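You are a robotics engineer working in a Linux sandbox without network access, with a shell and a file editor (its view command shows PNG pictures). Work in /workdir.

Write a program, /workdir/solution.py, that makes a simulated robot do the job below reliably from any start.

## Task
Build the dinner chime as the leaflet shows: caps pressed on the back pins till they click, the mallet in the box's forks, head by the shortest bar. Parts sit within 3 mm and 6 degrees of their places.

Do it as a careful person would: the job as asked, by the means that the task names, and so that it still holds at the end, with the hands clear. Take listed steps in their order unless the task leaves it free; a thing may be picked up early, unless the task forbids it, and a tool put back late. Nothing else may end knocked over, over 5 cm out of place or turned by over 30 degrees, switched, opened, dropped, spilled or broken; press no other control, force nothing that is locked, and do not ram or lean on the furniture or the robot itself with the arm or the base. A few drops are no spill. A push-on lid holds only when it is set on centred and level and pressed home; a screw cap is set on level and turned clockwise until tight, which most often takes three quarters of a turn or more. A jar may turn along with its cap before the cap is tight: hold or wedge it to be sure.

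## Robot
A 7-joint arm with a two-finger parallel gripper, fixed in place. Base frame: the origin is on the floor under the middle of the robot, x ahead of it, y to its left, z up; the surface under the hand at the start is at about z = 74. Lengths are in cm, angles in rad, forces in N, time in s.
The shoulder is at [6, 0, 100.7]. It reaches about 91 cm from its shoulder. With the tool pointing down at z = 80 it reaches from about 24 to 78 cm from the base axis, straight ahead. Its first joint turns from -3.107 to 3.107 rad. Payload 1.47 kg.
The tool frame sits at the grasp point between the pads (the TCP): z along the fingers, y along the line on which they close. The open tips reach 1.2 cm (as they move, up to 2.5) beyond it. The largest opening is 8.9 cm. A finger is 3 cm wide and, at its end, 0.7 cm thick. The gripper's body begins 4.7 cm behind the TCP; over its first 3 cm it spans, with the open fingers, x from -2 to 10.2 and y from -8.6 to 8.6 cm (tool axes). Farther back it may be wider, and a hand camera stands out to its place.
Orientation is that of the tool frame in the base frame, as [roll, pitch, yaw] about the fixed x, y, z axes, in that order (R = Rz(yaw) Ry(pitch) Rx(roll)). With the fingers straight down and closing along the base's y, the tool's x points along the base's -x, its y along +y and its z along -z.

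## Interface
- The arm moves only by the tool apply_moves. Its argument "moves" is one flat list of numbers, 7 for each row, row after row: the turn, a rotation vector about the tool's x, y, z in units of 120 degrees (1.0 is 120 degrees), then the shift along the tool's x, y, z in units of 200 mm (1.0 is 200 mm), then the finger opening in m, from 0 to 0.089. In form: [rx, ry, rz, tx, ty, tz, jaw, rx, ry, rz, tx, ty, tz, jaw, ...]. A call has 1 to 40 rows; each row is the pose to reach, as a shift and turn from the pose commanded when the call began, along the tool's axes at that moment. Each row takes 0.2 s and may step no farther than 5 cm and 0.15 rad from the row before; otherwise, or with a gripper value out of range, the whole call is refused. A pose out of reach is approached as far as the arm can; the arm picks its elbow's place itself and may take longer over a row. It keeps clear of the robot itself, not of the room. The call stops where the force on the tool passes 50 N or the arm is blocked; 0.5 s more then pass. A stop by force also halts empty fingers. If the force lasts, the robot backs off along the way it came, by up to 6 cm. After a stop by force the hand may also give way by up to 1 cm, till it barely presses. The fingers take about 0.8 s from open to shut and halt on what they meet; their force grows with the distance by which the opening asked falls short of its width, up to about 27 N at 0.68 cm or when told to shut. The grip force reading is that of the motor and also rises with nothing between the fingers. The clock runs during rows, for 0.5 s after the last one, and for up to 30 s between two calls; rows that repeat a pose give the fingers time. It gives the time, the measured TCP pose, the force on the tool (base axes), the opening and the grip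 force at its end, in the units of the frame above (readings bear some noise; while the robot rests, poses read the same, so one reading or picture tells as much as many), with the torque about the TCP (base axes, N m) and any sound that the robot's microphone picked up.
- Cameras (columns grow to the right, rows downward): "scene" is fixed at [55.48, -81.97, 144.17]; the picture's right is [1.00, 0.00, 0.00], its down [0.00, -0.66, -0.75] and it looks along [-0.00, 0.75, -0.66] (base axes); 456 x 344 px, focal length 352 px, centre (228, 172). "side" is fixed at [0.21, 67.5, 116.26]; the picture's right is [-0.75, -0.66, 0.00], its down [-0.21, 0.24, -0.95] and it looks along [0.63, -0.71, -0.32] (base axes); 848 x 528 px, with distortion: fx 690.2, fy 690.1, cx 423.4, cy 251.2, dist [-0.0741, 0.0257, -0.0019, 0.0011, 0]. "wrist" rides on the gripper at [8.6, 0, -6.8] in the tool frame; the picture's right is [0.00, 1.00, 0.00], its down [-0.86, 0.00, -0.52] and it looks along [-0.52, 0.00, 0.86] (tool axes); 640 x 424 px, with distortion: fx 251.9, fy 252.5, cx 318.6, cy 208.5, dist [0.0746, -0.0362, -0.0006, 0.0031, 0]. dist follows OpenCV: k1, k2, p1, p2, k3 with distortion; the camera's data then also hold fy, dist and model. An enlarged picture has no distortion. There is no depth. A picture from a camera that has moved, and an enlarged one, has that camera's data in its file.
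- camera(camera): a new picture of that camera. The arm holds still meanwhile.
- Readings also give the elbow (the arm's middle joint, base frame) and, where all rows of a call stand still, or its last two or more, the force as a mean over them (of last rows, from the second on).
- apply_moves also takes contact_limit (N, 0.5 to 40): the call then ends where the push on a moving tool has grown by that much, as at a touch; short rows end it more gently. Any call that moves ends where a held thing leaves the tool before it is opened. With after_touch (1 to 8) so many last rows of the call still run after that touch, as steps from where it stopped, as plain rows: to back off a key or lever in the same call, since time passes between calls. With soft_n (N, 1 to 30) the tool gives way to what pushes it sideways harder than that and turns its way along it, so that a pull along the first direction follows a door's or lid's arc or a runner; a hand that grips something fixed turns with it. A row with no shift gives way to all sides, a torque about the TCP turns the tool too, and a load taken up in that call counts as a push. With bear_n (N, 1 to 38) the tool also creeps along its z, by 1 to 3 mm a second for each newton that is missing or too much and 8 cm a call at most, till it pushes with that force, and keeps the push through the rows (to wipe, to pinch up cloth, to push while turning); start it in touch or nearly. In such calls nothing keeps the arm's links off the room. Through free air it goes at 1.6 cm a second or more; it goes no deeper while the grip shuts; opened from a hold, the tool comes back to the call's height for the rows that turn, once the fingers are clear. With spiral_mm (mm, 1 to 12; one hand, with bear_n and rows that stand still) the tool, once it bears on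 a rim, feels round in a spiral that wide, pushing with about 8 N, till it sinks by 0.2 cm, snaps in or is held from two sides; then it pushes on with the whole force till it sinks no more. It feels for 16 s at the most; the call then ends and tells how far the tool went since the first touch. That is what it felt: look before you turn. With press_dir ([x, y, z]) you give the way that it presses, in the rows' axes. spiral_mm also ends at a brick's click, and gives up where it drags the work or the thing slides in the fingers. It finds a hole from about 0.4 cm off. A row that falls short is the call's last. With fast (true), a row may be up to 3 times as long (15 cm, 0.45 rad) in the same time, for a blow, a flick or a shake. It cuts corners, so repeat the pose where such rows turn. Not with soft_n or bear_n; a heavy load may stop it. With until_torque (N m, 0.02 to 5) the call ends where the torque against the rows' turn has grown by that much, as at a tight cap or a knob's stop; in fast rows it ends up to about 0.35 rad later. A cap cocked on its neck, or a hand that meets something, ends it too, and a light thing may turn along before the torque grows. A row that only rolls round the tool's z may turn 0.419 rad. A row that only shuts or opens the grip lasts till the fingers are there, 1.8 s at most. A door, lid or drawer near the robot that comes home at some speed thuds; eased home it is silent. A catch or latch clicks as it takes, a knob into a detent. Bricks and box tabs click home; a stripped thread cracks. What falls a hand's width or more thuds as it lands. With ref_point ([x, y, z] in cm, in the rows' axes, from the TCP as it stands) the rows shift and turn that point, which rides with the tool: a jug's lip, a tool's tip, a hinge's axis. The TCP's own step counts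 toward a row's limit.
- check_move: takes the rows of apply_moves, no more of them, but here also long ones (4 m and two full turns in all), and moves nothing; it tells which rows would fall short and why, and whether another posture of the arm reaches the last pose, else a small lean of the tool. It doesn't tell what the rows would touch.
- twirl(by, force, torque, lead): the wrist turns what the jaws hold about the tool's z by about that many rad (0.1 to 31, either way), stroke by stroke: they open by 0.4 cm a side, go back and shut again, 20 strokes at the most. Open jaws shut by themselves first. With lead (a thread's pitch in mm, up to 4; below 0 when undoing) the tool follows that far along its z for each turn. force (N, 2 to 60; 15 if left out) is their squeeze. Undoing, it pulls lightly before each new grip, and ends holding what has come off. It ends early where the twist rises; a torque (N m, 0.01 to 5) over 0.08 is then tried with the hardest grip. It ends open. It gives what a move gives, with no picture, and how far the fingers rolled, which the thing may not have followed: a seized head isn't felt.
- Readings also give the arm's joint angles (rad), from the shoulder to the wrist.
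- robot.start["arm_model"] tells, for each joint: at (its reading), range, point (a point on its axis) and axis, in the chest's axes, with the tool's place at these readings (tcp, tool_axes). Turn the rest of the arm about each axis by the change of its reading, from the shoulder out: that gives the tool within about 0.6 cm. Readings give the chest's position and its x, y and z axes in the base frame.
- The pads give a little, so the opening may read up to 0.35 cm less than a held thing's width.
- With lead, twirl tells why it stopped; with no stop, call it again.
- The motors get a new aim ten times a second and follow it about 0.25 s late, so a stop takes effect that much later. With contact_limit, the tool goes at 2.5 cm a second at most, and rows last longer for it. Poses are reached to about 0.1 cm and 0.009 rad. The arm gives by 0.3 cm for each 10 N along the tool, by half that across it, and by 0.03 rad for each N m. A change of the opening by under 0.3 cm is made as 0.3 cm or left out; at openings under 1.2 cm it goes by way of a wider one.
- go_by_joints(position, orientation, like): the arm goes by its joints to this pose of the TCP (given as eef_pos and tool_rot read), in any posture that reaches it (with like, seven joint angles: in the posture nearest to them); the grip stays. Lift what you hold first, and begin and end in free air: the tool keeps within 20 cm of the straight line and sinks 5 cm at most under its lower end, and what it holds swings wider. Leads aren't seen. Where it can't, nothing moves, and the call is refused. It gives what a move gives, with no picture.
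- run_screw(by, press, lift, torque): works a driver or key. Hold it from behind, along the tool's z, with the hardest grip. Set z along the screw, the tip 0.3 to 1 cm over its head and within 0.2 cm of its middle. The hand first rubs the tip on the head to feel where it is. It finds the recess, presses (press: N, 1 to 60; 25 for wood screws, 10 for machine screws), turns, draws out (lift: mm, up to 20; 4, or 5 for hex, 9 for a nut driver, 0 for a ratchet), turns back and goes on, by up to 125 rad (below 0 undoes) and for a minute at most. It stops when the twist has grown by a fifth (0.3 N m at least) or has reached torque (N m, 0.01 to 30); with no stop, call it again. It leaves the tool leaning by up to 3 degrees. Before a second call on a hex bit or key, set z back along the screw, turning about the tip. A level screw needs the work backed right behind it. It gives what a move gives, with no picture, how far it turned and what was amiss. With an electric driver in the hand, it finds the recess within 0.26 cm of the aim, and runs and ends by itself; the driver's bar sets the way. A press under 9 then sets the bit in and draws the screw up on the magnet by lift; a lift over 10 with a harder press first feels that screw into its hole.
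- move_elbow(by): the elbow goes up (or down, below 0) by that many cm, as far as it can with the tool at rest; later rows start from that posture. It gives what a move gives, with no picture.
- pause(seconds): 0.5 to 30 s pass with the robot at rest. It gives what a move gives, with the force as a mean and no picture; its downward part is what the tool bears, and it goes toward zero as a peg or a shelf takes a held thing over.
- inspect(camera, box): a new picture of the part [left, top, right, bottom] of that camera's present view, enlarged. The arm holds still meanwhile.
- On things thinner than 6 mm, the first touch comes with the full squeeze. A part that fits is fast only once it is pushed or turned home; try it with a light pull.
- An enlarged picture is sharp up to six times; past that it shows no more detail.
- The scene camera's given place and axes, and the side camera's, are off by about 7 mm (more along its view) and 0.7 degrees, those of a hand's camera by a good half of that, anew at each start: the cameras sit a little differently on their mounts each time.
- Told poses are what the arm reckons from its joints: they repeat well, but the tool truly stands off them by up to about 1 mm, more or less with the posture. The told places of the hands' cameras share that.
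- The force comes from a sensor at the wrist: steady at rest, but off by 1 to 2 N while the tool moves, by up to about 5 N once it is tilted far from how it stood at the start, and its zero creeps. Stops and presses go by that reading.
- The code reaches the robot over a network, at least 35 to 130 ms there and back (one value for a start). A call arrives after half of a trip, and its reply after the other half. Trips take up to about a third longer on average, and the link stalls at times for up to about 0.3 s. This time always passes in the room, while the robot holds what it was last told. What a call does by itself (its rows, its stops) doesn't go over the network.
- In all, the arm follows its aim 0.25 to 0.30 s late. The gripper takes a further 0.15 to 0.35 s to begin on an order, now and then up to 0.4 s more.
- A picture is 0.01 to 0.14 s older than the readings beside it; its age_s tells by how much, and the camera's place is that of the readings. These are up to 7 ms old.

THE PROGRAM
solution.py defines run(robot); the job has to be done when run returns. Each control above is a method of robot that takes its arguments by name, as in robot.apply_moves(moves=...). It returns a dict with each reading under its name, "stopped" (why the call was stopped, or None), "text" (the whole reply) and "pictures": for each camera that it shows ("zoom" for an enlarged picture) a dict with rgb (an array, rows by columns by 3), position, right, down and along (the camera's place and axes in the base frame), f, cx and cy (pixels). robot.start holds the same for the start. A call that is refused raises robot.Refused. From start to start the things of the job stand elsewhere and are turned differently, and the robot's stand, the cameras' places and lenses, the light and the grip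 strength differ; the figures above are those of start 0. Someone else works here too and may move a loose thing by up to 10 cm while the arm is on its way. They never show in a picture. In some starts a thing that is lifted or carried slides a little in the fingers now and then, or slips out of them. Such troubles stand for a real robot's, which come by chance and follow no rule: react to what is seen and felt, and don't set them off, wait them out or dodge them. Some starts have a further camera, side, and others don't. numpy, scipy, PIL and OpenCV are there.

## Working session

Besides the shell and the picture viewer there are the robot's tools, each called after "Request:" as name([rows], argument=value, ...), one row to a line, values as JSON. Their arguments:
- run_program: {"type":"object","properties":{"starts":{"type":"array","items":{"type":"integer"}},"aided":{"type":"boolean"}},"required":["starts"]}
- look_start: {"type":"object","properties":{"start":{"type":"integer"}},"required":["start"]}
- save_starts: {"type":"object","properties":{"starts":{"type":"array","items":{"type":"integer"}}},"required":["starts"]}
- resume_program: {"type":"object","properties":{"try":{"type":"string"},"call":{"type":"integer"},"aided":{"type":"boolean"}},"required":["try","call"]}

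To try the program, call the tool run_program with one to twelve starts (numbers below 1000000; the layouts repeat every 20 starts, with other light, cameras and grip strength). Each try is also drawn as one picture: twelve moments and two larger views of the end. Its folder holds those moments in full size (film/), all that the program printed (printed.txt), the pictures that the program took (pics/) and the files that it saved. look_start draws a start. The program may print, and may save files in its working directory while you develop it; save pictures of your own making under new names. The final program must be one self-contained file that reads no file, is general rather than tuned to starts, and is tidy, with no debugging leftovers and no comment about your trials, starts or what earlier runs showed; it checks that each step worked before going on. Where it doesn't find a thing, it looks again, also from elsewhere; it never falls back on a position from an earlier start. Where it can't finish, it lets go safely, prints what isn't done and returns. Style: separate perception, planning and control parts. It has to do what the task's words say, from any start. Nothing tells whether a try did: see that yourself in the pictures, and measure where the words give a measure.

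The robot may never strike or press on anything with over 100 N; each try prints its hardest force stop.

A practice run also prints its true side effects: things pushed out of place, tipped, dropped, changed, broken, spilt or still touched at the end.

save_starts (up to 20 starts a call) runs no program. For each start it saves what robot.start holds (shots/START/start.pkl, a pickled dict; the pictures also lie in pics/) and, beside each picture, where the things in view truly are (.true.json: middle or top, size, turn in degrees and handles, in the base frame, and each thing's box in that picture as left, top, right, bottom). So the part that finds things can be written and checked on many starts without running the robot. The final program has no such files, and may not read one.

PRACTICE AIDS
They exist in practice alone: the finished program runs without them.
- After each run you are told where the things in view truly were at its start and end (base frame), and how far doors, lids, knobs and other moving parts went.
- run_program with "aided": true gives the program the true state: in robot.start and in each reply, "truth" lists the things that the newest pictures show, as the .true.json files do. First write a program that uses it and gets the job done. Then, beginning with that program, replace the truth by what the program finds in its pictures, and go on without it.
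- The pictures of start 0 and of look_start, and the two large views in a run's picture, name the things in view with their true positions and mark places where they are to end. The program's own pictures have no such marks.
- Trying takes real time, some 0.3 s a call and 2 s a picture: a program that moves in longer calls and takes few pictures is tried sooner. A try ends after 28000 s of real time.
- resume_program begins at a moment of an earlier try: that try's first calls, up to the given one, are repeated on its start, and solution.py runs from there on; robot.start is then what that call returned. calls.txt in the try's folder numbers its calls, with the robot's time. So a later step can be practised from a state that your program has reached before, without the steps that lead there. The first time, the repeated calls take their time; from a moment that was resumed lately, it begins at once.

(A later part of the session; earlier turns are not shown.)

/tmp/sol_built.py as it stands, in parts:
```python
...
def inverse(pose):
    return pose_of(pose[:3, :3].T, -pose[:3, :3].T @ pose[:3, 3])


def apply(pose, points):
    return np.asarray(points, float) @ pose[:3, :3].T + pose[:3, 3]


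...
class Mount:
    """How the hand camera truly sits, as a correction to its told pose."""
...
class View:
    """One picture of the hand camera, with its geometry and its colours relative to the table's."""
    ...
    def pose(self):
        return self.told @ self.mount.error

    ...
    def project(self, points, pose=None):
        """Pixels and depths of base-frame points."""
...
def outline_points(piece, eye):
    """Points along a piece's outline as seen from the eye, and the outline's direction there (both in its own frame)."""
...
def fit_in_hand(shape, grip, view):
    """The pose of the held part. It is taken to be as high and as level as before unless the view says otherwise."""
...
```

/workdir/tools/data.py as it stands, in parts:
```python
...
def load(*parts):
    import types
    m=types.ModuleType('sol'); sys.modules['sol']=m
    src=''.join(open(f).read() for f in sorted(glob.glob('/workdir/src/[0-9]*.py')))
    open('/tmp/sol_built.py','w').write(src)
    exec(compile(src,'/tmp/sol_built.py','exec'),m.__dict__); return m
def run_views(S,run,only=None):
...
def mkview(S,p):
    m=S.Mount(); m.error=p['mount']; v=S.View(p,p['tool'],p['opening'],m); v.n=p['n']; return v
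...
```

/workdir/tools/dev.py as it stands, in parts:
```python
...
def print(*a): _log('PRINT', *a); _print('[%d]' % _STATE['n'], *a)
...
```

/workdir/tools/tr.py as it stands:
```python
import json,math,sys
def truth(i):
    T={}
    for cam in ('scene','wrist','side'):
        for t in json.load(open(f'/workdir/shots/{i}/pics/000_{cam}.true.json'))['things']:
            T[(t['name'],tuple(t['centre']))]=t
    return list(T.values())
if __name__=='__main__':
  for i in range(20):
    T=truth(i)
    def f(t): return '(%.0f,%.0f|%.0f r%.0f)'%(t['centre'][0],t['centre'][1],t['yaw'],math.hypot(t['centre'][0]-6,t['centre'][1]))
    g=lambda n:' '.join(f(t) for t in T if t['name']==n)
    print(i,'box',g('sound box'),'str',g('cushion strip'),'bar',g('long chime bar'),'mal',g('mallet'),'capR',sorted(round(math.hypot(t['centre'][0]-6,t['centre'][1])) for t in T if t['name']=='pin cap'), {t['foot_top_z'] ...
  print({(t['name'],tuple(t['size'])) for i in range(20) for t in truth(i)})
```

```bash
cd /workdir; grep -n "=====" runs/021_start121/log.txt | tail -3; awk '/===== cap of the shortest/{f=1} /===== mallet/{f=0} f' runs/021_start121/log.txt | cut -c1-250
```

```text
255:[172 281s] ===== cap of the short bar table_z 73.95
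286:[195 315s] ===== cap of the shortest bar table_z 73.95
319:[221 352s] ===== mallet table_z 73.95
[195 315s] ===== cap of the shortest bar table_z 73.95
[195 315s] plan cap (76.27 -36.04 74.75|0.0 0.0 19.0) ('c0.4', array([-15.,  30.,   0.]), 't12 s60.3', '(-0.89 -0.00 2.21|-162.1 -24.5 -37.9)')
[195 315s] -- take
[196 316s]    apply 1  [71.74, -7.16, 86.94] F [-0.2, -0.3, -0.6] o 2.55 g 0.0 J 0.1 1.6 0.1 0.7 -0.6 e122 
[197 318s]    apply 9  [76.0, -35.94, 87.07] F [-0.1, 0.3, 0.1] o 4.89 g 0.0 J -0.0 1.2 0.3 0.6 -0.4 e115 
[198 318s] update 198 c2(76.2 -36.0 q0.80) n 2
[199 318s] follow cap (76.19 -35.98 74.75|-0.0 -0.0 -0.0) <0.01 -0.02 0.00|-0.0 -0.0 -0.0> sup 0.98 seen 1.00 err 0.41 sd [0.08 0.06 0.2  0.11 0.11 0.11]
[200 322s]    apply 17 {'contact_limit': 6.0} [75.92, -35.83, 79.88] F [-0.1, 0.1, 0.2] o 2.88 g 0.1 J -0.0 1.2 0.3 0.4 -0.4 e112 
[201 322s] update 201 c2(76.2 -35.9 q0.80) n 2
[202 324s]    apply 2 {'contact_limit': 6.0} [75.89, -35.88, 79.3] F [-0.1, 0.1, 0.3] o 2.88 g 0.0 J -0.0 1.2 0.3 0.4 -0.4 e111 
[203 326s]    apply 8 {'contact_limit': 4.0} [75.86, -35.85, 77.11] F [-0.2, 0.1, 0.4] o 2.88 g 0.0 J -0.0 1.2 0.3 0.4 -0.4 e110 
[204 327s]    apply 1  [75.85, -35.84, 77.1] F [-0.2, 0.1, 0.4] o 1.59 g 28.1 J -0.0 1.2 0.3 0.4 -0.4 e110 
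[205 329s]    apply 6 {'contact_limit': 10.0} [75.87, -35.84, 79.59] F [-0.2, 0.3, 0.1] o 1.59 g 27.9 J -0.0 1.2 0.3 0.4 -0.4 e112 
[205 329s] -- seat
[206 330s]    apply 4  [75.86, -35.78, 87.01] F [-0.1, 0.0, 0.1] o 1.59 g 28.4 J -0.0 1.2 0.3 0.6 -0.4 e115 
[207 333s]    apply 11  [71.29, -12.81, 86.87] F [-0.3, 0.0, 0.2] o 1.59 g 27.9 J 0.1 1.9 0.3 0.3 -0.5 e124 
[209 333s] in_hand cap (-0.88 -0.02 2.22|-162.1 -24.5 -37.9) <0.01 0.01 0.00|-0.0 -0.0 0.0> sup 0.63 seen 1.00 err 0.69 sd [0.07 0.05 0.04 0.06 0.   0.06]
[209 333s]    TRUE pin cap in tool [-0.78  0.02  2.17] est-true [-0.06  0.03 -0.09] tilt 1 est 0.1
[209 333s] fit_box box (65.74 -4.81 78.41|-0.0 -0.0 -84.9) <-0.04 -0.04 0.06|-0.0 -0.0 -0.0> sup 0.93 seen 0.42 err 0.58 sd [0.15 0.1  0.18 0.05 0.05 0.07]
[210 336s]    apply 7 {'contact_limit': 6.0} [71.26, -12.76, 84.9] F [-0.3, -0.2, 0.3] o 1.59 g 28.2 J 0.1 1.9 0.3 0.2 -0.5 e123 
[212 336s] in_hand cap (-1.49 -0.02 2.69|-162.1 -24.5 -37.9) <-0.24 0.17 -0.72|-0.0 0.0 0.0> sup 0.51 seen 1.00 err 0.64 sd [0.29 0.2  0.92 0.28 0.28 0.06]
[212 336s]    TRUE pin cap in tool [-0.77  0.04  2.2 ] est-true [-0.38  0.05 -0.79] tilt 1 est 0.1
[212 336s] fit_box box (65.74 -4.82 78.44|-0.0 -0.0 -84.9) <0.01 0.00 0.09|-0.0 -0.0 0.0> sup 0.92 seen 0.36 err 0.61 sd [0.14 0.09 0.16 0.05 0.05 0.07]
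[213 338s]    apply 4  [71.5, -12.73, 85.38] F [-0.2, -0.1, 0.3] o 1.59 g 28.0 J 0.1 1.9 0.3 0.2 -0.5 e123 
[214 340s]    apply 9 {'contact_limit': 4.0} [71.55, -12.72, 84.21] F [-0.3, 0.1, 1.1] o 1.59 g 27.9 J 0.1 1.9 0.3 0.2 -0.5 e123 stopped in row 9: TOUCH
[214 340s] -- press_home
[215 341s]    apply 3 {'contact_limit': 8.0} [71.58, -12.78, 84.18] F [-1.0, 0.7, 6.4] o 1.59 g 27.4 J 0.1 1.9 0.3 0.2 -0.5 e123 
[216 343s]    apply 4 {'contact_limit': 12.0} [71.79, -12.79, 84.05] F [-0.2, 0.7, 12.4] o 1.59 g 28.5 J 0.1 1.9 0.3 0.2 -0.5 e123 
[217 344s]    apply 5 {'contact_limit': 16.0} [72.17, -12.81, 83.51] F [6.4, -0.1, 13.4] o 1.59 g 27.5 J 0.1 1.9 0.3 0.2 -0.5 e122 
[218 346s]    apply 7 {'contact_limit': 20.0} [72.3, -12.79, 82.92] F [5.8, 0.8, 20.0] o 1.59 g 27.8 J 0.2 1.9 0.3 0.1 -0.5 e122 
[219 348s]    apply 11 {'contact_limit': 4.0} [72.31, -12.79, 82.96] F [0.7, -0.1, 1.5] o 1.59 g 27.4 J 0.1 1.9 0.3 0.1 -0.5 e122 stopped in row 7: TOUCH
[220 350s]    apply 1  [72.28, -12.77, 82.93] F [-0.2, -0.1, 0.6] o 2.55 g 0.0 J 0.1 1.9 0.3 0.1 -0.5 e122 
[221 352s]    apply 7  [72.29, -12.76, 86.96] F [-0.1, 0.0, 0.4] o 2.55 g 0.2 J 0.1 1.9 0.3 0.2 -0.5 e124 
```

```bash
cd /workdir && awk '/===== cap of the shortest/{f=1} /===== mallet/{f=0} f' runs/021_start126/log.txt | cut -c1-250
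```

```text
[200 329s] ===== cap of the shortest bar table_z 74.00
[200 329s] plan cap (81.04 -26.26 74.80|0.0 0.0 117.9) ('c0.4', array([-15.,  30.,   0.]), 't4 s60.6', '(-0.89 0.00 2.21|-157.1 19.9 -128.9)')
[200 329s] -- take
[201 330s]    apply 1  [67.55, -11.44, 86.96] F [-0.1, 0.5, 0.2] o 2.56 g 0.0 J -0.4 1.8 0.4 0.7 -0.4 e124 
[202 332s]    apply 7  [80.68, -26.14, 87.1] F [-0.2, 0.5, 0.1] o 4.88 g 0.1 J -0.4 1.1 0.5 0.6 -0.4 e114 
[203 332s] update 203 c2(80.9 -26.3 q0.80) n 2
[204 332s] follow cap (80.95 -26.28 74.80|-0.0 -0.0 -0.0) <0.01 -0.02 0.00|-0.0 -0.0 -0.0> sup 0.87 seen 1.00 err 0.47 sd [0.08 0.06 0.2  0.11 0.11 0.11]
[205 337s]    apply 17 {'contact_limit': 6.0} [80.62, -26.27, 79.97] F [0.2, 0.7, 0.0] o 2.88 g 0.0 J -0.3 1.1 0.6 0.5 -0.4 e111 
[206 337s] update 206 c2(80.9 -26.3 q0.80) n 2
[207 338s]    apply 2 {'contact_limit': 6.0} [80.63, -26.24, 79.4] F [-0.1, 0.5, -0.1] o 2.88 g 0.0 J -0.3 1.1 0.6 0.5 -0.4 e110 
[208 340s]    apply 8 {'contact_limit': 4.0} [80.62, -26.13, 77.06] F [0.3, 0.1, 0.4] o 2.88 g 0.1 J -0.3 1.1 0.6 0.4 -0.4 e109 
[209 342s]    apply 1  [80.63, -26.14, 77.09] F [0.3, 0.1, 0.5] o 1.56 g 28.1 J -0.3 1.1 0.6 0.4 -0.4 e109 
[210 343s]    apply 5 {'contact_limit': 10.0} [80.53, -26.2, 79.57] F [0.0, 0.4, -0.2] o 1.56 g 27.8 J -0.3 1.1 0.6 0.5 -0.4 e111 
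[210 343s] -- seat
[211 345s]    apply 4  [80.58, -26.12, 86.99] F [0.2, 0.5, 0.0] o 1.56 g 27.5 J -0.4 1.1 0.6 0.6 -0.4 e114 
[212 347s]    apply 9  [66.64, -17.09, 87.06] F [0.3, 0.3, 0.3] o 1.56 g 28.2 J -0.1 2.0 0.7 0.3 -0.9 e125 
[214 347s] in_hand cap (-0.91 -0.06 2.20|-157.1 19.9 -128.9) <0.07 -0.02 0.00|-0.0 0.0 -0.0> sup 0.56 seen 1.00 err 0.61 sd [0.04 0.05 0.04 0.06 0.   0.06]
[214 347s]    TRUE pin cap in tool [-0.83  0.05  2.12] est-true [-0.04  0.11 -0.11] tilt 1 est 0.3
[214 347s] fit_box box (61.72 -8.69 78.50|-0.0 -0.0 -88.6) <-0.00 -0.01 0.10|-0.0 -0.0 0.0> sup 0.95 seen 0.45 err 0.62 sd [0.13 0.08 0.15 0.05 0.05 0.06]
[215 350s]    apply 7 {'contact_limit': 6.0} [66.7, -17.05, 85.0] F [0.3, 0.5, 0.3] o 1.56 g 27.7 J -0.1 2.0 0.7 0.3 -1.0 e125 
[217 350s] in_hand cap (-1.29 -0.06 2.50|-157.1 19.9 -128.9) <0.12 0.13 -0.45|-0.0 -0.0 0.0> sup 0.49 seen 1.00 err 0.64 sd [0.16 0.18 0.64 0.27 0.27 0.06]
[217 350s]    TRUE pin cap in tool [-0.83  0.04  2.18] est-true [-0.24  0.09 -0.5 ] tilt 1 est 0.5
[217 350s] fit_box box (61.71 -8.66 78.52|-0.0 0.0 -88.6) <-0.03 -0.00 0.12|-0.0 0.0 -0.0> sup 0.92 seen 0.34 err 0.73 sd [0.13 0.08 0.15 0.05 0.05 0.06]
[218 351s]    apply 3  [66.86, -17.02, 85.12] F [0.1, 0.2, 0.0] o 1.56 g 27.7 J -0.1 2.0 0.7 0.3 -1.0 e125 
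[219 354s]    apply 8 {'contact_limit': 4.0} [66.88, -17.07, 84.18] F [0.5, 0.1, 0.9] o 1.56 g 28.0 J -0.1 2.0 0.7 0.3 -1.0 e124 stopped in row 8: TOUCH
[219 354s] -- press_home
[220 355s]    apply 3 {'contact_limit': 8.0} [66.92, -17.09, 84.15] F [-1.1, 0.7, 6.8] o 1.56 g 28.1 J -0.1 2.0 0.8 0.3 -1.0 e124 
[221 356s]    apply 4 {'contact_limit': 12.0} [67.21, -17.11, 84.03] F [0.5, 1.3, 11.7] o 1.6 g 27.8 J -0.1 2.0 0.8 0.3 -1.0 e124 
[222 358s]    apply 5 {'contact_limit': 16.0} [67.62, -17.09, 83.35] F [7.9, 0.5, 13.2] o 1.6 g 28.1 J -0.0 1.9 0.8 0.2 -1.1 e124 
[223 360s]    apply 7 {'contact_limit': 20.0} [67.72, -17.06, 82.92] F [5.0, 2.1, 22.6] o 1.6 g 27.4 J 0.0 1.9 0.8 0.2 -1.1 e124 
[224 362s]    apply 11 {'contact_limit': 4.0} [67.72, -17.05, 82.98] F [0.6, 0.3, 1.4] o 1.6 g 27.8 J -0.0 1.9 0.8 0.2 -1.1 e124 stopped in row 7: TOUCH
[225 363s]    apply 1  [67.71, -17.05, 82.93] F [0.6, -0.1, 1.2] o 2.52 g 0.1 J -0.0 1.9 0.8 0.2 -1.1 e124 
[226 365s]    apply 7  [67.7, -17.07, 86.94] F [0.2, 0.3, 0.0] o 2.56 g 0.0 J -0.1 2.0 0.7 0.3 -1.0 e125 
```

```bash
cd /workdir && cat /tmp/v.py; cat src/25_detect.py
```

```text
import sys; sys.path.insert(0,'/workdir/tools')
from data import *
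import cv2
S=load(); run=sys.argv[1]; ns=[int(a) for a in sys.argv[2:]]
P=run_views(S,run,lambda p:p['n'] in ns); ims=[]
for p in P:
    v=mkview(S,p); im=np.ascontiguousarray(p['rgb'][:,:,::-1]); 
    for size,pose in p['loose']:
        u=v.project(pose[None,:3,3])[0][0]; cv2.circle(im,tuple(int(x) for x in u),2,(255,255,0),-1)
    c=v.project(S.apply(p['box'],[[-13.5,-12.5,0],[13.5,-12.5,0],[13.5,12.5,0],[-13.5,12.5,0]]))[0]
    for u in c: cv2.circle(im,tuple(int(x) for x in u),3,(0,255,255),-1)
    ims.append(im); print(p['n'],p['box'][:3,3])
cv2.imwrite('/workdir/viz/a.png',np.hstack(ims))

# ---------------------------------------------------------------------------------------------------------------------
# Perception: finding things
# ---------------------------------------------------------------------------------------------------------------------

SHOULDER = np.array([6.0, 0.0, 100.7])
FARTHEST = 93.0
SHADE_OF = {"strip": "green", "bar": "gold", "cap": "red", "mallet": "tan"}
LAID_OUT_AT = {"strip": 0.5, "bar": RACK_HEIGHT + 0.3, "cap": 0.8, "mallet": 2.55}
IN_HAND = {"strip": (1.5, 0.2, 0.3, 0.01, 0.15, 0.03), "bar": (1.5, 0.2, 0.3, 0.01, 0.15, 0.03),
           "cap": (0.4, 0.2, 0.2, 0.005, 0.005, 0.001), "mallet": (1.5, 0.2, 0.3, 0.001, 0.15, 0.03)}


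@dataclass
class Blob:
    """A patch of one shade, laid out on a level plane."""
    centre: np.ndarray
    yaw: float
    length: float
    width: float
    area: float
    whole: bool


def radius_of(point):
    return math.hypot(point[0] - SHOULDER[0], point[1] - SHOULDER[1])


def azimuth_of(point):
    return math.atan2(point[1] - SHOULDER[1], point[0] - SHOULDER[0])


def find_blobs(view, shade, z, least_pixels=12):
    _, labels, stats, _ = cv2.connectedComponentsWithStats((view.shade(shade) > 0.5).astype(np.uint8), connectivity=4)
    blobs = []
    for label in np.flatnonzero(stats[:, cv2.CC_STAT_AREA] >= least_pixels):
        if label == 0:
            continue
        contours, _ = cv2.findContours((labels == label).astype(np.uint8), cv2.RETR_EXTERNAL, cv2.CHAIN_APPROX_NONE)
        points = view.on_plane(max(contours, key=len)[:, 0], z)
        flat = points[:, :2].astype(np.float32)
        (x, y), (a, b), degrees = cv2.minAreaRect(flat)
        if radius_of((x, y)) > FARTHEST:
            continue
        pixel = np.linalg.norm(np.array([x, y, z]) - view.eye) / view.focal
        blobs.append(Blob(np.array([x, y, z]), rad(degrees) + (0 if a >= b else math.pi / 2), max(a, b) + pixel,
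                          min(a, b) + pixel, cv2.contourArea(flat), bool(view.sees(points, border=1).all())))
    return blobs


def slide_along(view, blob, shapes):
    """Which of the long, holed shapes the blob is a part of, and where along its axis that shape lies.

    The holes decide, since glare, a finger or the picture's border may cut the blob short.
    """
    axis = flat_pose(*(blob.centre + UP * shapes[0].size[2] / 2), blob.yaw)
    step, width = 0.1, shapes[0].size[1]
    xs = np.arange(-240, 241) * step

    def profile(image, y):
        return view.sample(image, view.project(apply(axis, np.column_stack([xs, np.full(len(xs), y), 0 * xs])))[0])

    seen = view.sees(apply(axis, np.column_stack([xs, 0 * xs, 0 * xs])), border=2)
    darkest = np.min([profile(view.light, y) for y in np.linspace(-0.15, 0.15, 5) * width], axis=0)
    dots = np.clip(1 - darkest / np.maximum(np.minimum(np.roll(darkest, 8), np.roll(darkest, -8)), 0.02), 0, 0.5) * 2
    likeness = np.max([profile(view.shade(shapes[0].pieces[0].shade), y * width) for y in (-0.27, 0.27)], axis=0)
    best = (0.0, None)
    for shape in shapes:
        length = shape.size[0]
        play = (length - blob.length) / 2 + 1.0
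        for centre in np.arange(-play, play, step):
            holes = np.round((centre + np.array(shape.holes)) / step).astype(int) + len(xs) // 2
            holes = holes[seen[holes]]
            out = np.abs(xs - centre) - length / 2
            inside, beyond = seen & (out < -0.3), seen & (out > 0.6) & (out < 1.6)
            if len(holes) < 2 or np.sort(dots[holes])[-2] < 0.25:
                continue
            score = dots[holes].mean() + likeness[inside].mean() - (0.5 * likeness[beyond].mean() if beyond.any() else 0.2)
            if score > best[0]:
                best = (score, (shape, flat_pose(*blob.centre, blob.yaw) @ flat_pose(centre, 0, 0)))
    return best[1]


def guess_parts(view, kind, z):
    """The shapes and rough poses of the parts of this kind in the view, were their middles at this height."""
    guesses = []
    for blob in find_blobs(view, SHADE_OF[kind], z):
        slant = np.linalg.norm(blob.centre[:2] - view.eye[:2]) / (view.eye[2] - z)
        pose = flat_pose(*blob.centre, blob.yaw)
        if kind == "cap":
            if 0.9 < blob.width < 2.6 and blob.length < 2.6 + 2.5 * slant:
                guesses.append((CAP, pose))
        elif kind == "mallet":
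            if 9.0 < blob.length < 19.5 and blob.width < 2.2 + slant:
                for flip in (0.0, math.pi):
                    turned = pose @ flat_pose(0, 0, 0, flip) @ flat_pose(blob.length / 2 - SHAFT_END, 0, 0)
                    if (view.share("dark", apply(turned, ring(0.8, (HEAD_X, 0, 0), 12))) or 0) > 0.5:
                        guesses.append((MALLET, turned))
        else:
            shapes = BARS if kind == "bar" else [STRIP]
            length, width, height = shapes[0].size
            if 5.0 < blob.length < length + 2.0 and 0.6 * width < blob.width < width + 0.8 + 1.3 * height * slant:
                guesses += filter(None, [slide_along(view, blob, shapes)])
    return guesses


def fit_resting(shape, guess, view, reaches=(0.8, 0.4, 0.2, 0.1), screens=()):
    """The pose of a part that rests at the guess's height and tilt."""
    attitude = pose_of(guess[:3, :3], 0.0)
    tilted = replace(shape, pieces=[replace(piece, points=apply(attitude, piece.points)) for piece in shape.pieces])
    spins = shape is CAP and abs(guess[2, 2]) > 0.9
    fit = fit_shape(tilted, flat_pose(*guess[:3, 3]), [view], ON_TABLE[:5] + (0.002,) if spins else ON_TABLE, reaches, screens)
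    return replace(fit, pose=fit.pose @ attitude)


def find_parts(view, kind, z):
    fits = [(shape, fit_resting(shape, guess, view)) for shape, guess in guess_parts(view, kind, z)]
    return [(shape, fit) for shape, fit in fits if fit.support > 0.65 and fit.seen > 0.5]


def bore_agreement(view, pose):
    """1 if the cap's end that faces the camera looks as the pose says (only its foot has a bore), -1 if not, else 0."""
    facing = pose[:3, 2] @ unit(view.eye - pose[:3, 3])
    middle, rim = (apply(pose, ring(radius, (0, 0, math.copysign(0.8, facing)), 12)) for radius in (0.12, 0.48))
    if abs(facing) < 0.3 or not view.sees(middle).all():
        return 0
    light = [np.median(view.sample(view.light, view.project(points)[0])) for points in (middle, rim)]
    return 1 if (light[0] < 0.6 * light[1]) == (facing < 0) else -1


def fit_in_hand(shape, grip, view):
    """The pose of the held part. It is taken to be as high and as level as before unless the view says otherwise."""
    guess, between = view.tool @ grip, shape is CAP
    fine = (0.5, 0.3, 0.15, 0.08, 0.04)
    kept = fit_shape(shape, guess, [view], np.multiply(IN_HAND[shape.kind], (1, 1, 0.02, 0.2, 0.01, 1)), fine, past_fingers=between)
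    free = fit_shape(shape, kept.pose, [view], IN_HAND[shape.kind], fine, past_fingers=between)

    def merit(fit):
        return fit.support * min(fit.seen / 0.5, 1.0) - 0.3 * fit.error - min(fit.spread[0], 0.2)

    if merit(free) < (0.5 if between else 0.75):
        if between:
            starts = [guess @ flat_pose(0, 0, -slide) for slide in (0.3, 0.6)]
        else:
            pad = apply(inverse(grip), UP * 1.5)
            starts = [guess @ twist([*pad, 0, tip, 0]) @ twist([slide - pad[0], -pad[1], -pad[2], 0, 0, 0])
                      for slide in (-2.0, -1.0, 0.0, 1.0, 2.0) for tip in (-0.3, -0.15, 0.0, 0.15, 0.3)]
        fits = [fit_shape(shape, start, [view], IN_HAND[shape.kind], (0.7, 0.3, 0.1, 0.04), past_fingers=between) for start in starts]
        free = max([free] + fits, key=merit)
    return free if merit(free) > merit(kept) + (0.15 if between else 0.06) else kept


def frame_template(yaw, cell):
    """Positive just inside the box's outline and negative just outside of it."""
    half = math.ceil(21.5 / cell)
    ys, xs = np.mgrid[-half:half + 1, -half:half + 1] * cell
    u, v = xs * math.cos(yaw) + ys * math.sin(yaw), ys * math.cos(yaw) - xs * math.sin(yaw)
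    out = np.maximum(np.abs(u) - BOX_SIZE[0] / 2, np.abs(v) - BOX_SIZE[1] / 2)
    inner, outer = (out < 0) & (out > -2.0), (out > 0) & (out < 2.0)
    return (inner / inner.sum() - outer / outer.sum()).astype(np.float32)


def find_box(view, top_z, yaw_hint=None):
    """The box's pose from one view. The sound holes tell its front from its back unless a rough turn is known."""
    cell, count = 0.5, 220
    origin = view.eye[:2] - cell * count / 2
    wood, known = view.plan_map(view.shade("wood") - 0.5, top_z, origin, cell, count)
    best = (0.0, None)
    for yaw in np.radians(np.arange(0, 180, 4)):
        template = frame_template(yaw, cell)
        _, score, _, (column, row) = cv2.minMaxLoc(cv2.matchTemplate(wood, template, cv2.TM_CCORR))
        if score > best[0]:
            x, y = origin + (np.array([column, row]) + len(template) // 2) * cell
            best = (score, flat_pose(x, y, top_z, yaw))
    if best[0] < 0.45:
        return None
    guesses = [best[1] @ flat_pose(0, 0, 0, k * math.pi / 2) for k in range(4)]
    if yaw_hint is not None:
        guesses = [min(guesses, key=lambda guess: abs(wrap(yaw_of(guess) - yaw_hint)))]
    fits = [fit_shape(BOX, guess, [view], (2.0, 2.0, 0.5, 0.01, 0.01, 0.1), (1.8, 1.0, 0.6, 0.3)) for guess in guesses]
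    if yaw_hint is None:
        holes = np.vstack([ring(0.5, (x, BAR_ROW_Y, 0), 6) for x in BAR_XS])
        fits = [fit for fit in fits if (view.share("hole", apply(fit.pose, holes)) or 0) > 0.7]
    if not fits:
        return None
    fit = max(fits, key=lambda fit: fit.support)
    fit.pose = flat_pose(*fit.pose[:2, 3], top_z, yaw_of(fit.pose))
    return fit
```

```bash
cd /workdir && cat src/20_view.py; grep -h "in_hand cap" runs/021*/log.txt | awk '{for(i=1;i<=NF;i++) if($i=="sup") printf "%s ", $(i+1)}'; echo; grep -h "in_hand cap" runs/009*/log.txt | awk '{for(i=1;i<=NF;i++) if($i=="sup") printf "%s ", $(i+1)}'
```

```text
# ---------------------------------------------------------------------------------------------------------------------
# Perception: pictures
# ---------------------------------------------------------------------------------------------------------------------

def ramp(value, low, high):
    return np.clip((value - low) / (high - low), 0.0, 1.0)


def hull_seen_from(eye, points):
    """The corners of a convex body's outline as seen from a point, in clockwise order on the picture."""
    rays = points - eye
    rays /= np.linalg.norm(rays, axis=1, keepdims=True)
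    along = rays.mean(axis=0)
    along /= np.linalg.norm(along)
    right = np.cross(along, np.eye(3)[np.argmin(np.abs(along))])
    right /= np.linalg.norm(right)
    flat = np.column_stack([rays @ right, rays @ np.cross(along, right)]) / np.maximum(rays @ along, 0.02)[:, None]
    return cv2.convexHull((flat * 1000).astype(np.float32), clockwise=False, returnPoints=False)[:, 0]


def behind_hull(eye, hull, points):
    """Which of the points lie within the outline of a convex body, as seen from the eye."""
    corners = hull[hull_seen_from(eye, hull)] - eye
    normals = np.cross(corners, np.roll(corners, -1, axis=0))
    return np.all((points - eye) @ normals.T > 0, axis=1)


def told_pose(picture):
    axes = np.column_stack([picture["right"], picture["down"], picture["along"]])
    return pose_of(Rotation.from_matrix(axes).as_matrix(), picture["position"])


class Mount:
    """How the hand camera truly sits, as a correction to its told pose."""

    def __init__(self):
        self.error = np.eye(4)


class View:
    """One picture of the hand camera, with its geometry and its colours relative to the table's."""

    def __init__(self, picture, tool, opening, mount, table_colour=None):
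        self.rgb = np.asarray(picture["rgb"], np.float32)
        self.told = told_pose(picture)
        self.tool, self.mount = tool, mount
        self.focal = picture["f"]
        self.matrix = np.array([[picture["f"], 0, picture["cx"] - 0.5],
                                [0, picture.get("fy", picture["f"]), picture["cy"] - 0.5], [0, 0, 1]])
        self.dist = np.array(picture.get("dist", np.zeros(5)), float)
        self.screens = [apply(tool, hull) for hull in finger_hulls(opening)]
        self.smooth = cv2.GaussianBlur(np.sqrt(self.rgb + 8), (0, 0), 0.7)
        self._shades = {}
        self._measure_colours(table_colour)

    def _measure_colours(self, table_colour):
        image = cv2.GaussianBlur(self.rgb, (0, 0), 0.8) + 6
        redness, yellowness = np.log(image[..., 0] / image[..., 1]), np.log(image[..., 1] / image[..., 2])
        light = image.mean(axis=2)
        if table_colour is None:
            creamy = (np.abs(redness - 0.06) < 0.16) & (np.abs(yellowness - 0.19) < 0.17) & (light > 90)
            table = creamy & (image.max(axis=2) < 257)
            table_colour = (0.06, 0.19, 220.0)
            if table.sum() > 3000:
                table_colour = (np.median(redness[table]), np.median(yellowness[table]), np.median(light[creamy]))
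        self.table_colour = table_colour
        self.redness, self.yellowness, self.light = redness - table_colour[0], yellowness - table_colour[1], light / table_colour[2]

    def shade(self, name):
        """How much each pixel looks like the named material, from 0 to 1."""
        if name not in self._shades:
            r, y, light = self.redness, self.yellowness, self.light
            lit = ramp(light, 0.08, 0.16)
            rules = {
                "green": lambda: ramp(-r, 0.2, 0.45) * ramp(y, -0.1, 0.05),
                "red": lambda: ramp(r - np.maximum(y, 0), 0.35, 0.65) * ramp(r, 0.45, 0.65) * lit,
                "gold": lambda: ramp(y - np.maximum(r, 0), 0.25, 0.45) * ramp(r, -0.2, -0.05) * lit,
                "brass": lambda: np.maximum(self.shade("gold"), ramp(self.rgb[..., :2].min(axis=2), 225, 250) * ramp(light, 1.0, 1.1)),
                "wood": lambda: ramp(r, 0.1, 0.24) * ramp(-r, -0.75, -0.6) * ramp(-y, -0.6, -0.45) * ramp(-light, -0.8, -0.6) * lit,
                "tan": lambda: ramp(r, 0.05, 0.15) * ramp(y, 0.08, 0.2) * ramp(-y, -0.7, -0.55) * ramp(light, 0.3, 0.45) * ramp(r - y, 0.2, 0.05),
                "dark": lambda: ramp(-light, -0.5, -0.35) * ramp(-np.abs(r), -0.25, -0.12) * ramp(-y, -0.2, -0.05),
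                "hole": lambda: ramp(-light, -0.28, -0.16),
                "table": lambda: ramp(-np.abs(r), -0.2, -0.12) * ramp(-np.abs(y), -0.3, -0.2) * ramp(light, 0.35, 0.5),
            }
            self._shades[name] = rules[name]().astype(np.float32)
        return self._shades[name]

    @property
    def pose(self):
        return self.told @ self.mount.error

    @property
    def eye(self):
        return self.pose[:3, 3]

    def project(self, points, pose=None):
        """Pixels and depths of base-frame points."""
        local = apply(inverse(self.pose if pose is None else pose), points)
        depth = local[:, 2]
        x, y = np.clip(local[:, :2] / np.maximum(depth, 1e-3)[:, None], -1.5, 1.5).T
        k1, k2, p1, p2, k3 = self.dist[:5]
        r2 = x * x + y * y
        gain = 1 + r2 * (k1 + r2 * (k2 + r2 * k3))
        bent = np.column_stack([x * gain + 2 * p1 * x * y + p2 * (r2 + 2 * x * x),
                                y * gain + p1 * (r2 + 2 * y * y) + 2 * p2 * x * y])
        bent[r2 > 2.3] = 9.0
        return bent * np.diag(self.matrix)[:2] + self.matrix[:2, 2], depth

    def on_plane(self, pixels, z):
        """Where the rays through these pixels meet a level plane."""
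        flat = cv2.undistortPoints(np.asarray(pixels, np.float64).reshape(-1, 1, 2), self.matrix, self.dist)[:, 0]
        rays = np.column_stack([flat, np.ones(len(flat))]) @ self.pose[:3, :3].T
        return self.eye + rays * ((z - self.eye[2]) / np.minimum(rays[:, 2], -0.05))[:, None]

    def sees(self, points, screens=(), border=4, past_fingers=False):
        """Which base-frame points are in the picture and hidden neither by the fingers nor by the given bodies."""
        pixels, depth = self.project(points)
        height, width = self.rgb.shape[:2]
        seen = (depth > 2) & np.all((pixels >= border) & (pixels <= [width - 1 - border, height - 1 - border]), axis=1)
        for hull in list(screens) + ([] if past_fingers else self.screens):
            seen &= ~behind_hull(self.eye, hull, points)
        return seen

    def sample(self, image, pixels):
        pixels = np.asarray(pixels, np.float32)
        grid = pixels if pixels.ndim == 3 else pixels[None]
        values = cv2.remap(image, grid[..., 0], grid[..., 1], cv2.INTER_LINEAR, borderMode=cv2.BORDER_REPLICATE)
        return values if pixels.ndim == 3 else values[0]

    def share(self, name, points, screens=()):
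        """The mean likeness to a material at those of the points that can be seen, or None if too few can."""
        seen = self.sees(points, screens)
        if seen.sum() < 0.3 * len(points):
            return None
        return float(self.sample(self.shade(name), self.project(points[seen])[0]).mean())

    def plan_map(self, image, z, origin, cell, count):
        """The image laid out on a level plane (rows along y, columns along x), and where it is known."""
        ys, xs = np.mgrid[0:count, 0:count] * cell
        points = np.column_stack([xs.ravel() + origin[0], ys.ravel() + origin[1], np.full(xs.size, z)])
        known = self.sees(points).reshape(count, count)
        return self.sample(image, self.project(points)[0].reshape(count, count, 2)) * known, known


# ---------------------------------------------------------------------------------------------------------------------
# Perception: fitting shapes to their outlines
# ---------------------------------------------------------------------------------------------------------------------

ON_TABLE = (2.0, 2.0, 0.02, 0.002, 0.002, 0.3)
MOUNT_SPREAD = np.array([0.3, 0.3, 0.6, 0.008, 0.008, 0.008])


@dataclass
class Fit:
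    """A pose, with how well the pictures bear it out."""
    pose: np.ndarray
    support: float          # share of the visible outline that was found where the pose puts it
    seen: float             # share of the outline that was visible
    spread: np.ndarray      # how uncertain the pose's six numbers remain
    error: float = 0.0      # of the outline, in pixels


def outline_points(piece, eye):
    """Points along a piece's outline as seen from the eye, and the outline's direction there (both in its own frame)."""
    corners = piece.points[hull_seen_from(eye, piece.points)]
    steps = np.roll(corners, -1, axis=0) - corners
    lengths = np.linalg.norm(steps, axis=1)
    ends = np.cumsum(lengths)
    marks = np.arange(piece.spacing / 2, ends[-1], piece.spacing)
    edge = np.searchsorted(ends, marks)
    points = corners[edge] + steps[edge] * (1 - (ends[edge] - marks) / lengths[edge])[:, None]
    keep = points[:, 2] > piece.points[:, 2].max() - 1e-6 if piece.top_only else np.ones(len(points), bool)
    return points[keep], (steps[edge] / lengths[edge, None])[keep]


def find_edges(view, shade, pixels, normals, reach):
    """Along each normal, the offset in pixels of the best step from the shade to anything else, and its strength."""
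    half = math.ceil(reach.max()) + 4
    offsets = np.arange(-2 * half, 2 * half + 1) / 2
    grid = pixels[:, None] + normals[:, None] * offsets[None, :, None]
    colour, likeness = view.sample(view.smooth, grid), view.sample(view.shade(shade), grid)
    step = np.linalg.norm(colour[:, 6:-2] - colour[:, 2:-6], axis=2)
    inside, outside, offsets = likeness[:, :-8], likeness[:, 8:], offsets[4:-4]
    peak = np.zeros(step.shape, bool)
    peak[:, 1:-1] = (step[:, 1:-1] >= step[:, :-2]) & (step[:, 1:-1] > step[:, 2:])
    strength = np.minimum(step, 3.0) / 3.0 * (0.2 + 0.8 * inside) * (1 - 0.8 * outside) * peak
    strength *= np.abs(offsets) <= reach[:, None]
    best = np.clip(np.argmax(strength * np.exp(-0.5 * (offsets / reach[:, None]) ** 2), axis=1), 1, len(offsets) - 2)
    rows = np.arange(len(best))
    before, at, after = step[rows, best - 1], step[rows, best], step[rows, best + 1]
    shift = np.clip(0.5 * (before - after) / np.minimum(before - 2 * at + after, -1e-6), -0.5, 0.5)
    return offsets[best] + shift / 2, strength[rows, best]


def match_outline(shape, pose, view, reach_cm, screens, past_fingers):
    """Outline points of the shape that the view shows, each with the edge found near it."""
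    eye = apply(inverse(pose), view.eye)
    found, total = [], 0
    for piece in shape.pieces:
        points, tangents = outline_points(piece, eye)
        total += len(points)
        others = [apply(pose, other.points) for other in shape.pieces
                  if other is not piece and other.shade != "hole" and other.layer >= piece.layer]
        seen = view.sees(apply(pose, points), list(screens) + others, 4, past_fingers) if len(points) else np.zeros(0, bool)
        if not seen.any():
            continue
        points, tangents = points[seen], tangents[seen]
        pixels, depth = view.project(apply(pose, points))
        along = view.project(apply(pose, points + 0.05 * tangents))[0] - pixels
        scale = np.linalg.norm(along, axis=1) + 1e-9
        normals = np.column_stack([along[:, 1], -along[:, 0]]) / scale[:, None]
        offset, strength = find_edges(view, piece.shade, pixels, normals, np.clip(reach_cm * view.focal / depth, 2.0, 40.0))
        worth = np.minimum(scale / 0.05 * piece.spacing / 3.0, 1.0)
        found.append((points, pixels + normals * offset[:, None], normals, strength, worth))
    return ([np.concatenate(column) for column in zip(*found)] if found else None), total


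def fit_shape(shape, guess, views, freedom=ON_TABLE, reaches=(0.8, 0.4, 0.2, 0.1), screens=(), mount=None,
              past_fingers=False):
    """Move the shape till its outline meets the edges in the views.

    `freedom` is how far it may plausibly be from the guess, in its own frame. With `mount`, the way in which the
    camera sits on the hand is fitted too. `past_fingers` is for a thing between the pads, which they cannot hide.
    """
    spread = np.array(freedom, float)
    params = np.zeros(6)
    if mount is not None:
        spread = np.concatenate([spread, MOUNT_SPREAD])
        params = np.concatenate([params, mount.error[:3, 3], turn_between(np.eye(4), mount.error)])
    for reach in reaches:
        matches = [(view,) + match_outline(shape, guess @ twist(params[:6]), view, reach, screens, past_fingers) for view in views]
        total = sum(match[2] for match in matches)
        matches = [(view, found) for view, found, _ in matches if found is not None]
        if not matches:
            return Fit(guess, 0.0, 0.0, spread[:6])

        def misses(values):
            pose = guess @ twist(values[:6])
            error = None if mount is None else twist(values[6:])
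            return np.concatenate([
                ((view.project(apply(pose, found[0]), None if error is None else view.told @ error)[0] - found[1]) * found[2]).sum(axis=1)
                for view, found in matches])

        strength, worth = (np.concatenate([found[k] for _, found in matches]) for k in (3, 4))
        pixels_per_cm = np.concatenate([view.focal / view.project(apply(guess, found[0]))[1] for view, found in matches])
        for narrowing in (1.0, 0.5, 0.3, 0.2):
            miss = misses(params)
            slopes = np.column_stack([(misses(params + 1e-4 * axis) - miss) / 1e-4 for axis in np.eye(len(params))])
            tolerance = np.maximum(reach * np.abs(pixels_per_cm) * narrowing, 0.7)
            weight = ramp(strength, 0.03, 0.3) * worth / (1 + (miss / tolerance) ** 2) ** 2
            normal = slopes.T @ (slopes * weight[:, None]) + np.diag(spread ** -2)
            params = params - np.linalg.solve(normal, slopes.T @ (weight * miss) + params / spread ** 2)
        if mount is not None:
            mount.error = twist(params[6:])
    miss = misses(params)
    agrees = (np.abs(miss) < np.maximum(1.3, shape.play * pixels_per_cm)) & (strength > 0.06)
    return Fit(guess @ twist(params[:6]), float(worth[agrees].sum() / worth.sum()), len(miss) / max(total, 1),
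               np.sqrt(np.diag(np.linalg.inv(normal)))[:6], float(np.sqrt(np.mean(miss[agrees] ** 2))) if agrees.any() else 9.0)

0.72 0.72 0.70 0.70 0.76 0.75 0.83 0.80 0.66 0.54 0.72 0.71 0.69 0.74 0.63 0.51 0.82 0.80 0.68 0.68 0.60 0.61 0.85 0.84 0.72 0.66 0.57 0.57 0.75 0.72 0.82 0.80 0.69 0.69 0.73 0.79 0.64 0.64 0.79 0.81 0.72 0.79 0.80 0.77 0.73 0.64 0.75 0.72 0.67 0.69 0.83 0.79 0.72 0.72 0.56 0.49 0.55 0.55 0.81 0.82 0.58 0.60 0.76 0.75 0.90 0.90 0.84 0.85 0.74 0.78 0.73 0.73 0.81 0.76 0.69 0.70 0.70 0.63 0.56 0.55 0.66 0.65 0.76 0.69 0.73 0.70 0.79 0.79 0.78 0.79 0.93 0.93 0.66 0.69 0.62 0.61 
0.71 0.69 0.80 0.74 0.75 0.72 0.75 0.72 0.82 0.82 0.86 0.83 0.83 0.82 0.66 0.67 0.51 0.54 0.52 0.52 0.57 0.72 0.76 0.82 0.80 0.88 0.83 0.81 0.78 0.85 0.82 0.71 0.66 0.66 0.62 0.72 0.68 0.65 0.63 0.63 0.58 0.60 0.60 0.60 0.58 0.77 0.69 0.85 0.80 0.80 0.83 0.71 0.78 0.83 0.83 0.80 0.80 0.66 0.60 0.71 0.74 0.83 0.57 0.63 0.64 0.73 0.76 0.78 0.87 0.81 0.83 0.73 0.83 0.68 0.65 0.65 0.55 0.74 0.74 0.71 0.71 0.75 0.77 0.69 0.69 0.80 0.79 
```

```bash
cd /workdir && cat > /tmp/ch.py <<'EOF'
import sys; sys.path.insert(0,'/workdir/tools')
from data import *
import cv2
S=load(); ims=[]
def outline(im,v,shape,pose,col):
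    for pc in shape.pieces:
        pts,_=S.outline_points(pc,S.apply(S.inverse(pose),v.eye))
        for u in v.project(S.apply(pose,pts))[0]: cv2.circle(im,(int(round(u[0])),int(round(u[1]))),1,col,-1)
for a in sys.argv[1:]:
    run,n=a.split(':'); n=int(n)
    P=run_views(S,run,lambda p:p['n'] in (n-1,n)); v0=mkview(S,P[0]); p=P[1]
    m=S.Mount(); m.error=p['mount']; v=S.View(p,p['tool'],p['opening'],m,v0.table_colour)
    im=np.ascontiguousarray(p['rgb'][:,:,::-1]); f=S.fit_in_hand(S.CAP,p['grip'],v)
    outline(im,v,S.CAP,v.tool@p['grip'],(0,255,0)); outline(im,v,S.CAP,f.pose,(255,255,0))
    c=v.project(S.apply(v.tool,p['grip'][None,:3,3]))[0][0].astype(int); x0=max(0,min(c[0]-160,320)); y0=max(0,min(c[1]-160,104))
    ims.append(im[y0:y0+320,x0:x0+320]); print(a,f.support,im.shape)
while len(ims)%4: ims.append(ims[0]*0)
cv2.imwrite('/workdir/viz/a.png',np.vstack([np.hstack(ims[i:i+4]) for i in range(0,len(ims),4)]))
EOF
python /tmp/ch.py 021_start121:209 021_start121:212 021_start126:214 021_start126:217 $(grep "in_hand cap" runs/021_start123/log.txt | head -4 | sed 's/\[\([0-9]*\) .*/021_start123:\1/')
```

```text
021_start121:209 0.6306202541197165 (422, 640, 3)
021_start121:212 0.5126219816251194 (422, 640, 3)
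021_start126:214 0.5631535787959406 (422, 640, 3)
021_start126:217 0.48760720528779306 (422, 640, 3)
021_start123:140 0.7242359169263284 (422, 640, 3)
021_start123:143 0.6629499557669032 (422, 640, 3)
021_start123:162 0.5709102972974445 (422, 640, 3)
021_start123:165 0.5709045276161289 (422, 640, 3)
```

View /workdir/viz/a.png

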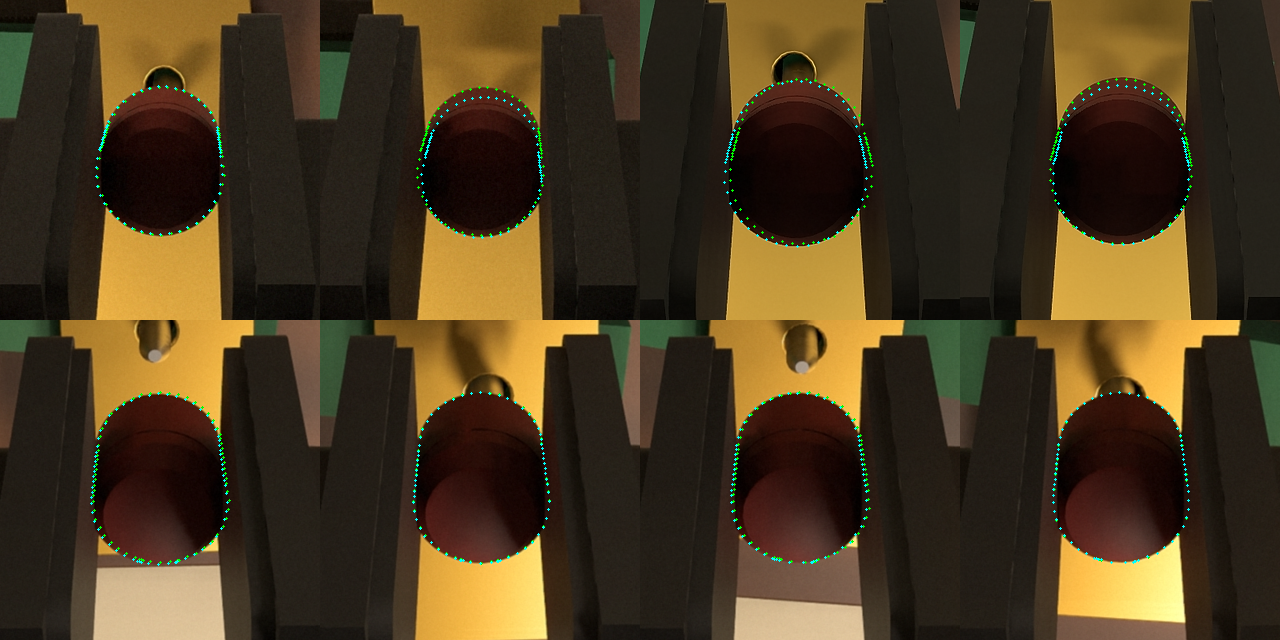

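```bash
cd /workdir && cat > /tmp/cb.py <<'EOF'
import sys; sys.path.insert(0,'/workdir/tools')
from data import *
import cv2,os
S=load(); np.set_printoptions(precision=2,suppress=True,linewidth=200)
C='/tmp/capviews.pkl'
if not os.path.exists(C):
    D=[]
    for run in sorted(glob.glob('/workdir/runs/009*')+glob.glob('/workdir/runs/021*')+glob.glob('/workdir/runs/018*')):
        run=run.split('/')[-1]
        try: P=run_views(S,run,lambda p:p['holding'] is not None and p['holding'][0]<2)
        except Exception as e: print(run,e); continue
        for a,b in zip(P,P[1:]):
            if b['zoom'] and b['n']==a['n']+1:
                b['tc']=mkview(S,a).table_colour; b['run']=run; D.append(b)
    pickle.dump(D,open(C,'wb'))
D=pickle.load(open(C,'rb')); R=[]
for p in D:
    m=S.Mount(); m.error=p['mount']; v=S.View(p,p['tool'],p['opening'],m,p['tc'])
    f=S.fit_in_hand(S.CAP,p['grip'],v); t=min(p['truth'],key=lambda t:np.linalg.norm(np.array(t['centre'])-f.pose[:3,3]))
    e=v.tool[:3,:3].T@(f.pose[:3,3]-t['centre']); d=v.tool[:3,:3].T@(f.pose-v.tool@p['grip'])[:3,3]
    R.append([f.support,f.error,*e,*d])
    if f.support<float(sys.argv[1]) or np.linalg.norm(e)>0.27: print(p['run'],p['n'],'sup %.2f err %.2f'%(f.support,f.error),'e',e,'d',d,'tilt',t['tilt'])
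R=np.array(R); print(len(R),'mean',R.mean(0),'sd',R.std(0),'sup pct',np.percentile(R[:,0],[1,10,50]))
EOF
python /tmp/cb.py 0.52
python - <<'EOF'
import pickle,numpy as np
D=pickle.load(open('/tmp/capviews.pkl','rb'))
for p in D:
    if (p['run'],p['n']) in (('021_start121',212),('021_start126',217)):
        import cv2
        im=cv2.GaussianBlur(p['rgb'],(0,0),1.5); print(p['tc']); 
        print(im[190:330:12,320]); print(im[230,230:410:10])
EOF
```

```text
009_start41 162 sup 0.74 err 0.56 e [-0.57  0.05  0.42] d [ 0.01 -0.01  0.  ] tilt 11
009_start45 170 sup 0.83 err 0.57 e [-0.23  0.19  0.02] d [0.04 0.02 0.01] tilt 0
009_start45 233 sup 0.49 err 0.58 e [-0.14  0.04 -0.03] d [0.01 0.   0.  ] tilt 179
009_start45 258 sup 0.74 err 0.52 e [-0.37 -0.12 -0.02] d [-0.03 -0.01  0.  ] tilt 168
009_start50 159 sup 0.71 err 0.57 e [-0.25 -0.11  0.12] d [-0.05 -0.04 -0.01] tilt 0
009_start50 162 sup 0.69 err 0.59 e [-0.28 -0.02  0.08] d [-0. -0. -0.] tilt 0
009_start50 240 sup 0.39 err 0.55 e [-0.17 -0.08  0.03] d [ 0.07 -0.05  0.02] tilt 91
009_start50 243 sup 0.65 err 0.62 e [-0.4  -0.05  0.18] d [-0.    0.01  0.  ] tilt 64
009_start50 249 sup 0.63 err 0.63 e [-0.34 -0.01  0.18] d [-0.01 -0.01  0.  ] tilt 63
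009_start50 252 sup 0.58 err 0.54 e [-0.27 -0.    0.2 ] d [ 0.  0. -0.] tilt 63
009_start50 257 sup 0.60 err 0.57 e [-0.32 -0.    0.29] d [ 0.  0. -0.] tilt 63
009_start50 262 sup 0.60 err 0.60 e [-0.32 -0.05  0.2 ] d [-0. -0.  0.] tilt 63
009_start50 267 sup 0.60 err 0.62 e [-0.32 -0.06  0.18] d [ 0.    0.01 -0.  ] tilt 63
009_start50 272 sup 0.58 err 0.59 e [-0.27 -0.1   0.23] d [-0. -0. -0.] tilt 63
009_start51 209 sup 0.47 err 0.60 e [ 0.12 -0.02  0.03] d [ 0.03 -0.    0.02] tilt 2
009_start51 215 sup 0.47 err 0.72 e [ 0.21 -0.04 -0.08] d [-0.15 -0.2  -0.08] tilt 1
009_start55 143 sup 0.72 err 0.56 e [-0.3  -0.    0.04] d [-0.01  0.01 -0.  ] tilt 0
018_start43 506 sup 0.52 err 0.65 e [-0.06 -0.14  0.02] d [-0.02 -0.02 -0.  ] tilt 1
018_start43 509 sup 0.50 err 0.59 e [-0.1 -0.1 -0. ] d [0. 0. 0.] tilt 1
021_start121 212 sup 0.51 err 0.64 e [-0.73 -0.05  0.49] d [-0.61 -0.    0.48] tilt 1
021_start126 217 sup 0.49 err 0.64 e [-0.45 -0.1   0.32] d [-0.37  0.    0.3 ] tilt 1
207 mean [ 0.71  0.57 -0.09  0.01  0.03 -0.02  0.01  0.01] sd [0.1  0.08 0.12 0.07 0.09 0.07 0.04 0.05] sup pct [0.48 0.57 0.72]
(np.float32(0.104420274), np.float32(0.22637129), np.float32(155.18266))
[[ 29   8   4]
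 [ 28   7   4]
 [ 24   5   3]
 [ 20   5   3]
 [ 20   5   3]
 [ 21   6   4]
 [ 22   8   5]
 [ 26  10   7]
 [ 71  36  15]
 [200 150  58]
 [202 153  59]
 [204 152  59]]
[[31 27 21]
 [34 28 21]
 [33 22 15]
 [27 13  9]
 [ 1  1  1]
 [10  4  3]
 [14  4  2]
 [19  5  3]
 [19  5  3]
 [20  5  3]
 [21  5  3]
 [21  4  2]
 [22  6  3]
 [21  6  4]
 [18  5  4]
 [16  6  4]
 [38 28 22]
 [34 30 23]]
(np.float32(0.063058406), np.float32(0.22572981), np.float32(161.17886))
[[ 31   9   5]
 [ 29   8   5]
 [ 22   6   4]
 [ 19   5   3]
 [ 20   6   4]
 [ 20   6   4]
 [ 20   7   5]
 [ 23   9   5]
 [ 25  10   6]
 [152 112  52]
 [205 160  64]
 [207 162  65]]
[[32 28 22]
 [36 26 18]
 [34 23 15]
 [ 2  1  1]
 [ 3  2  1]
 [12  3  2]
 [18  4  3]
 [18  5  3]
 [19  5  3]
 [20  6  4]
 [24  6  4]
 [25  7  5]
 [23  5  4]
 [23  6  4]
 [21  5  3]
 [15  3  2]
 [26 15 11]
 [38 26 19]]
```

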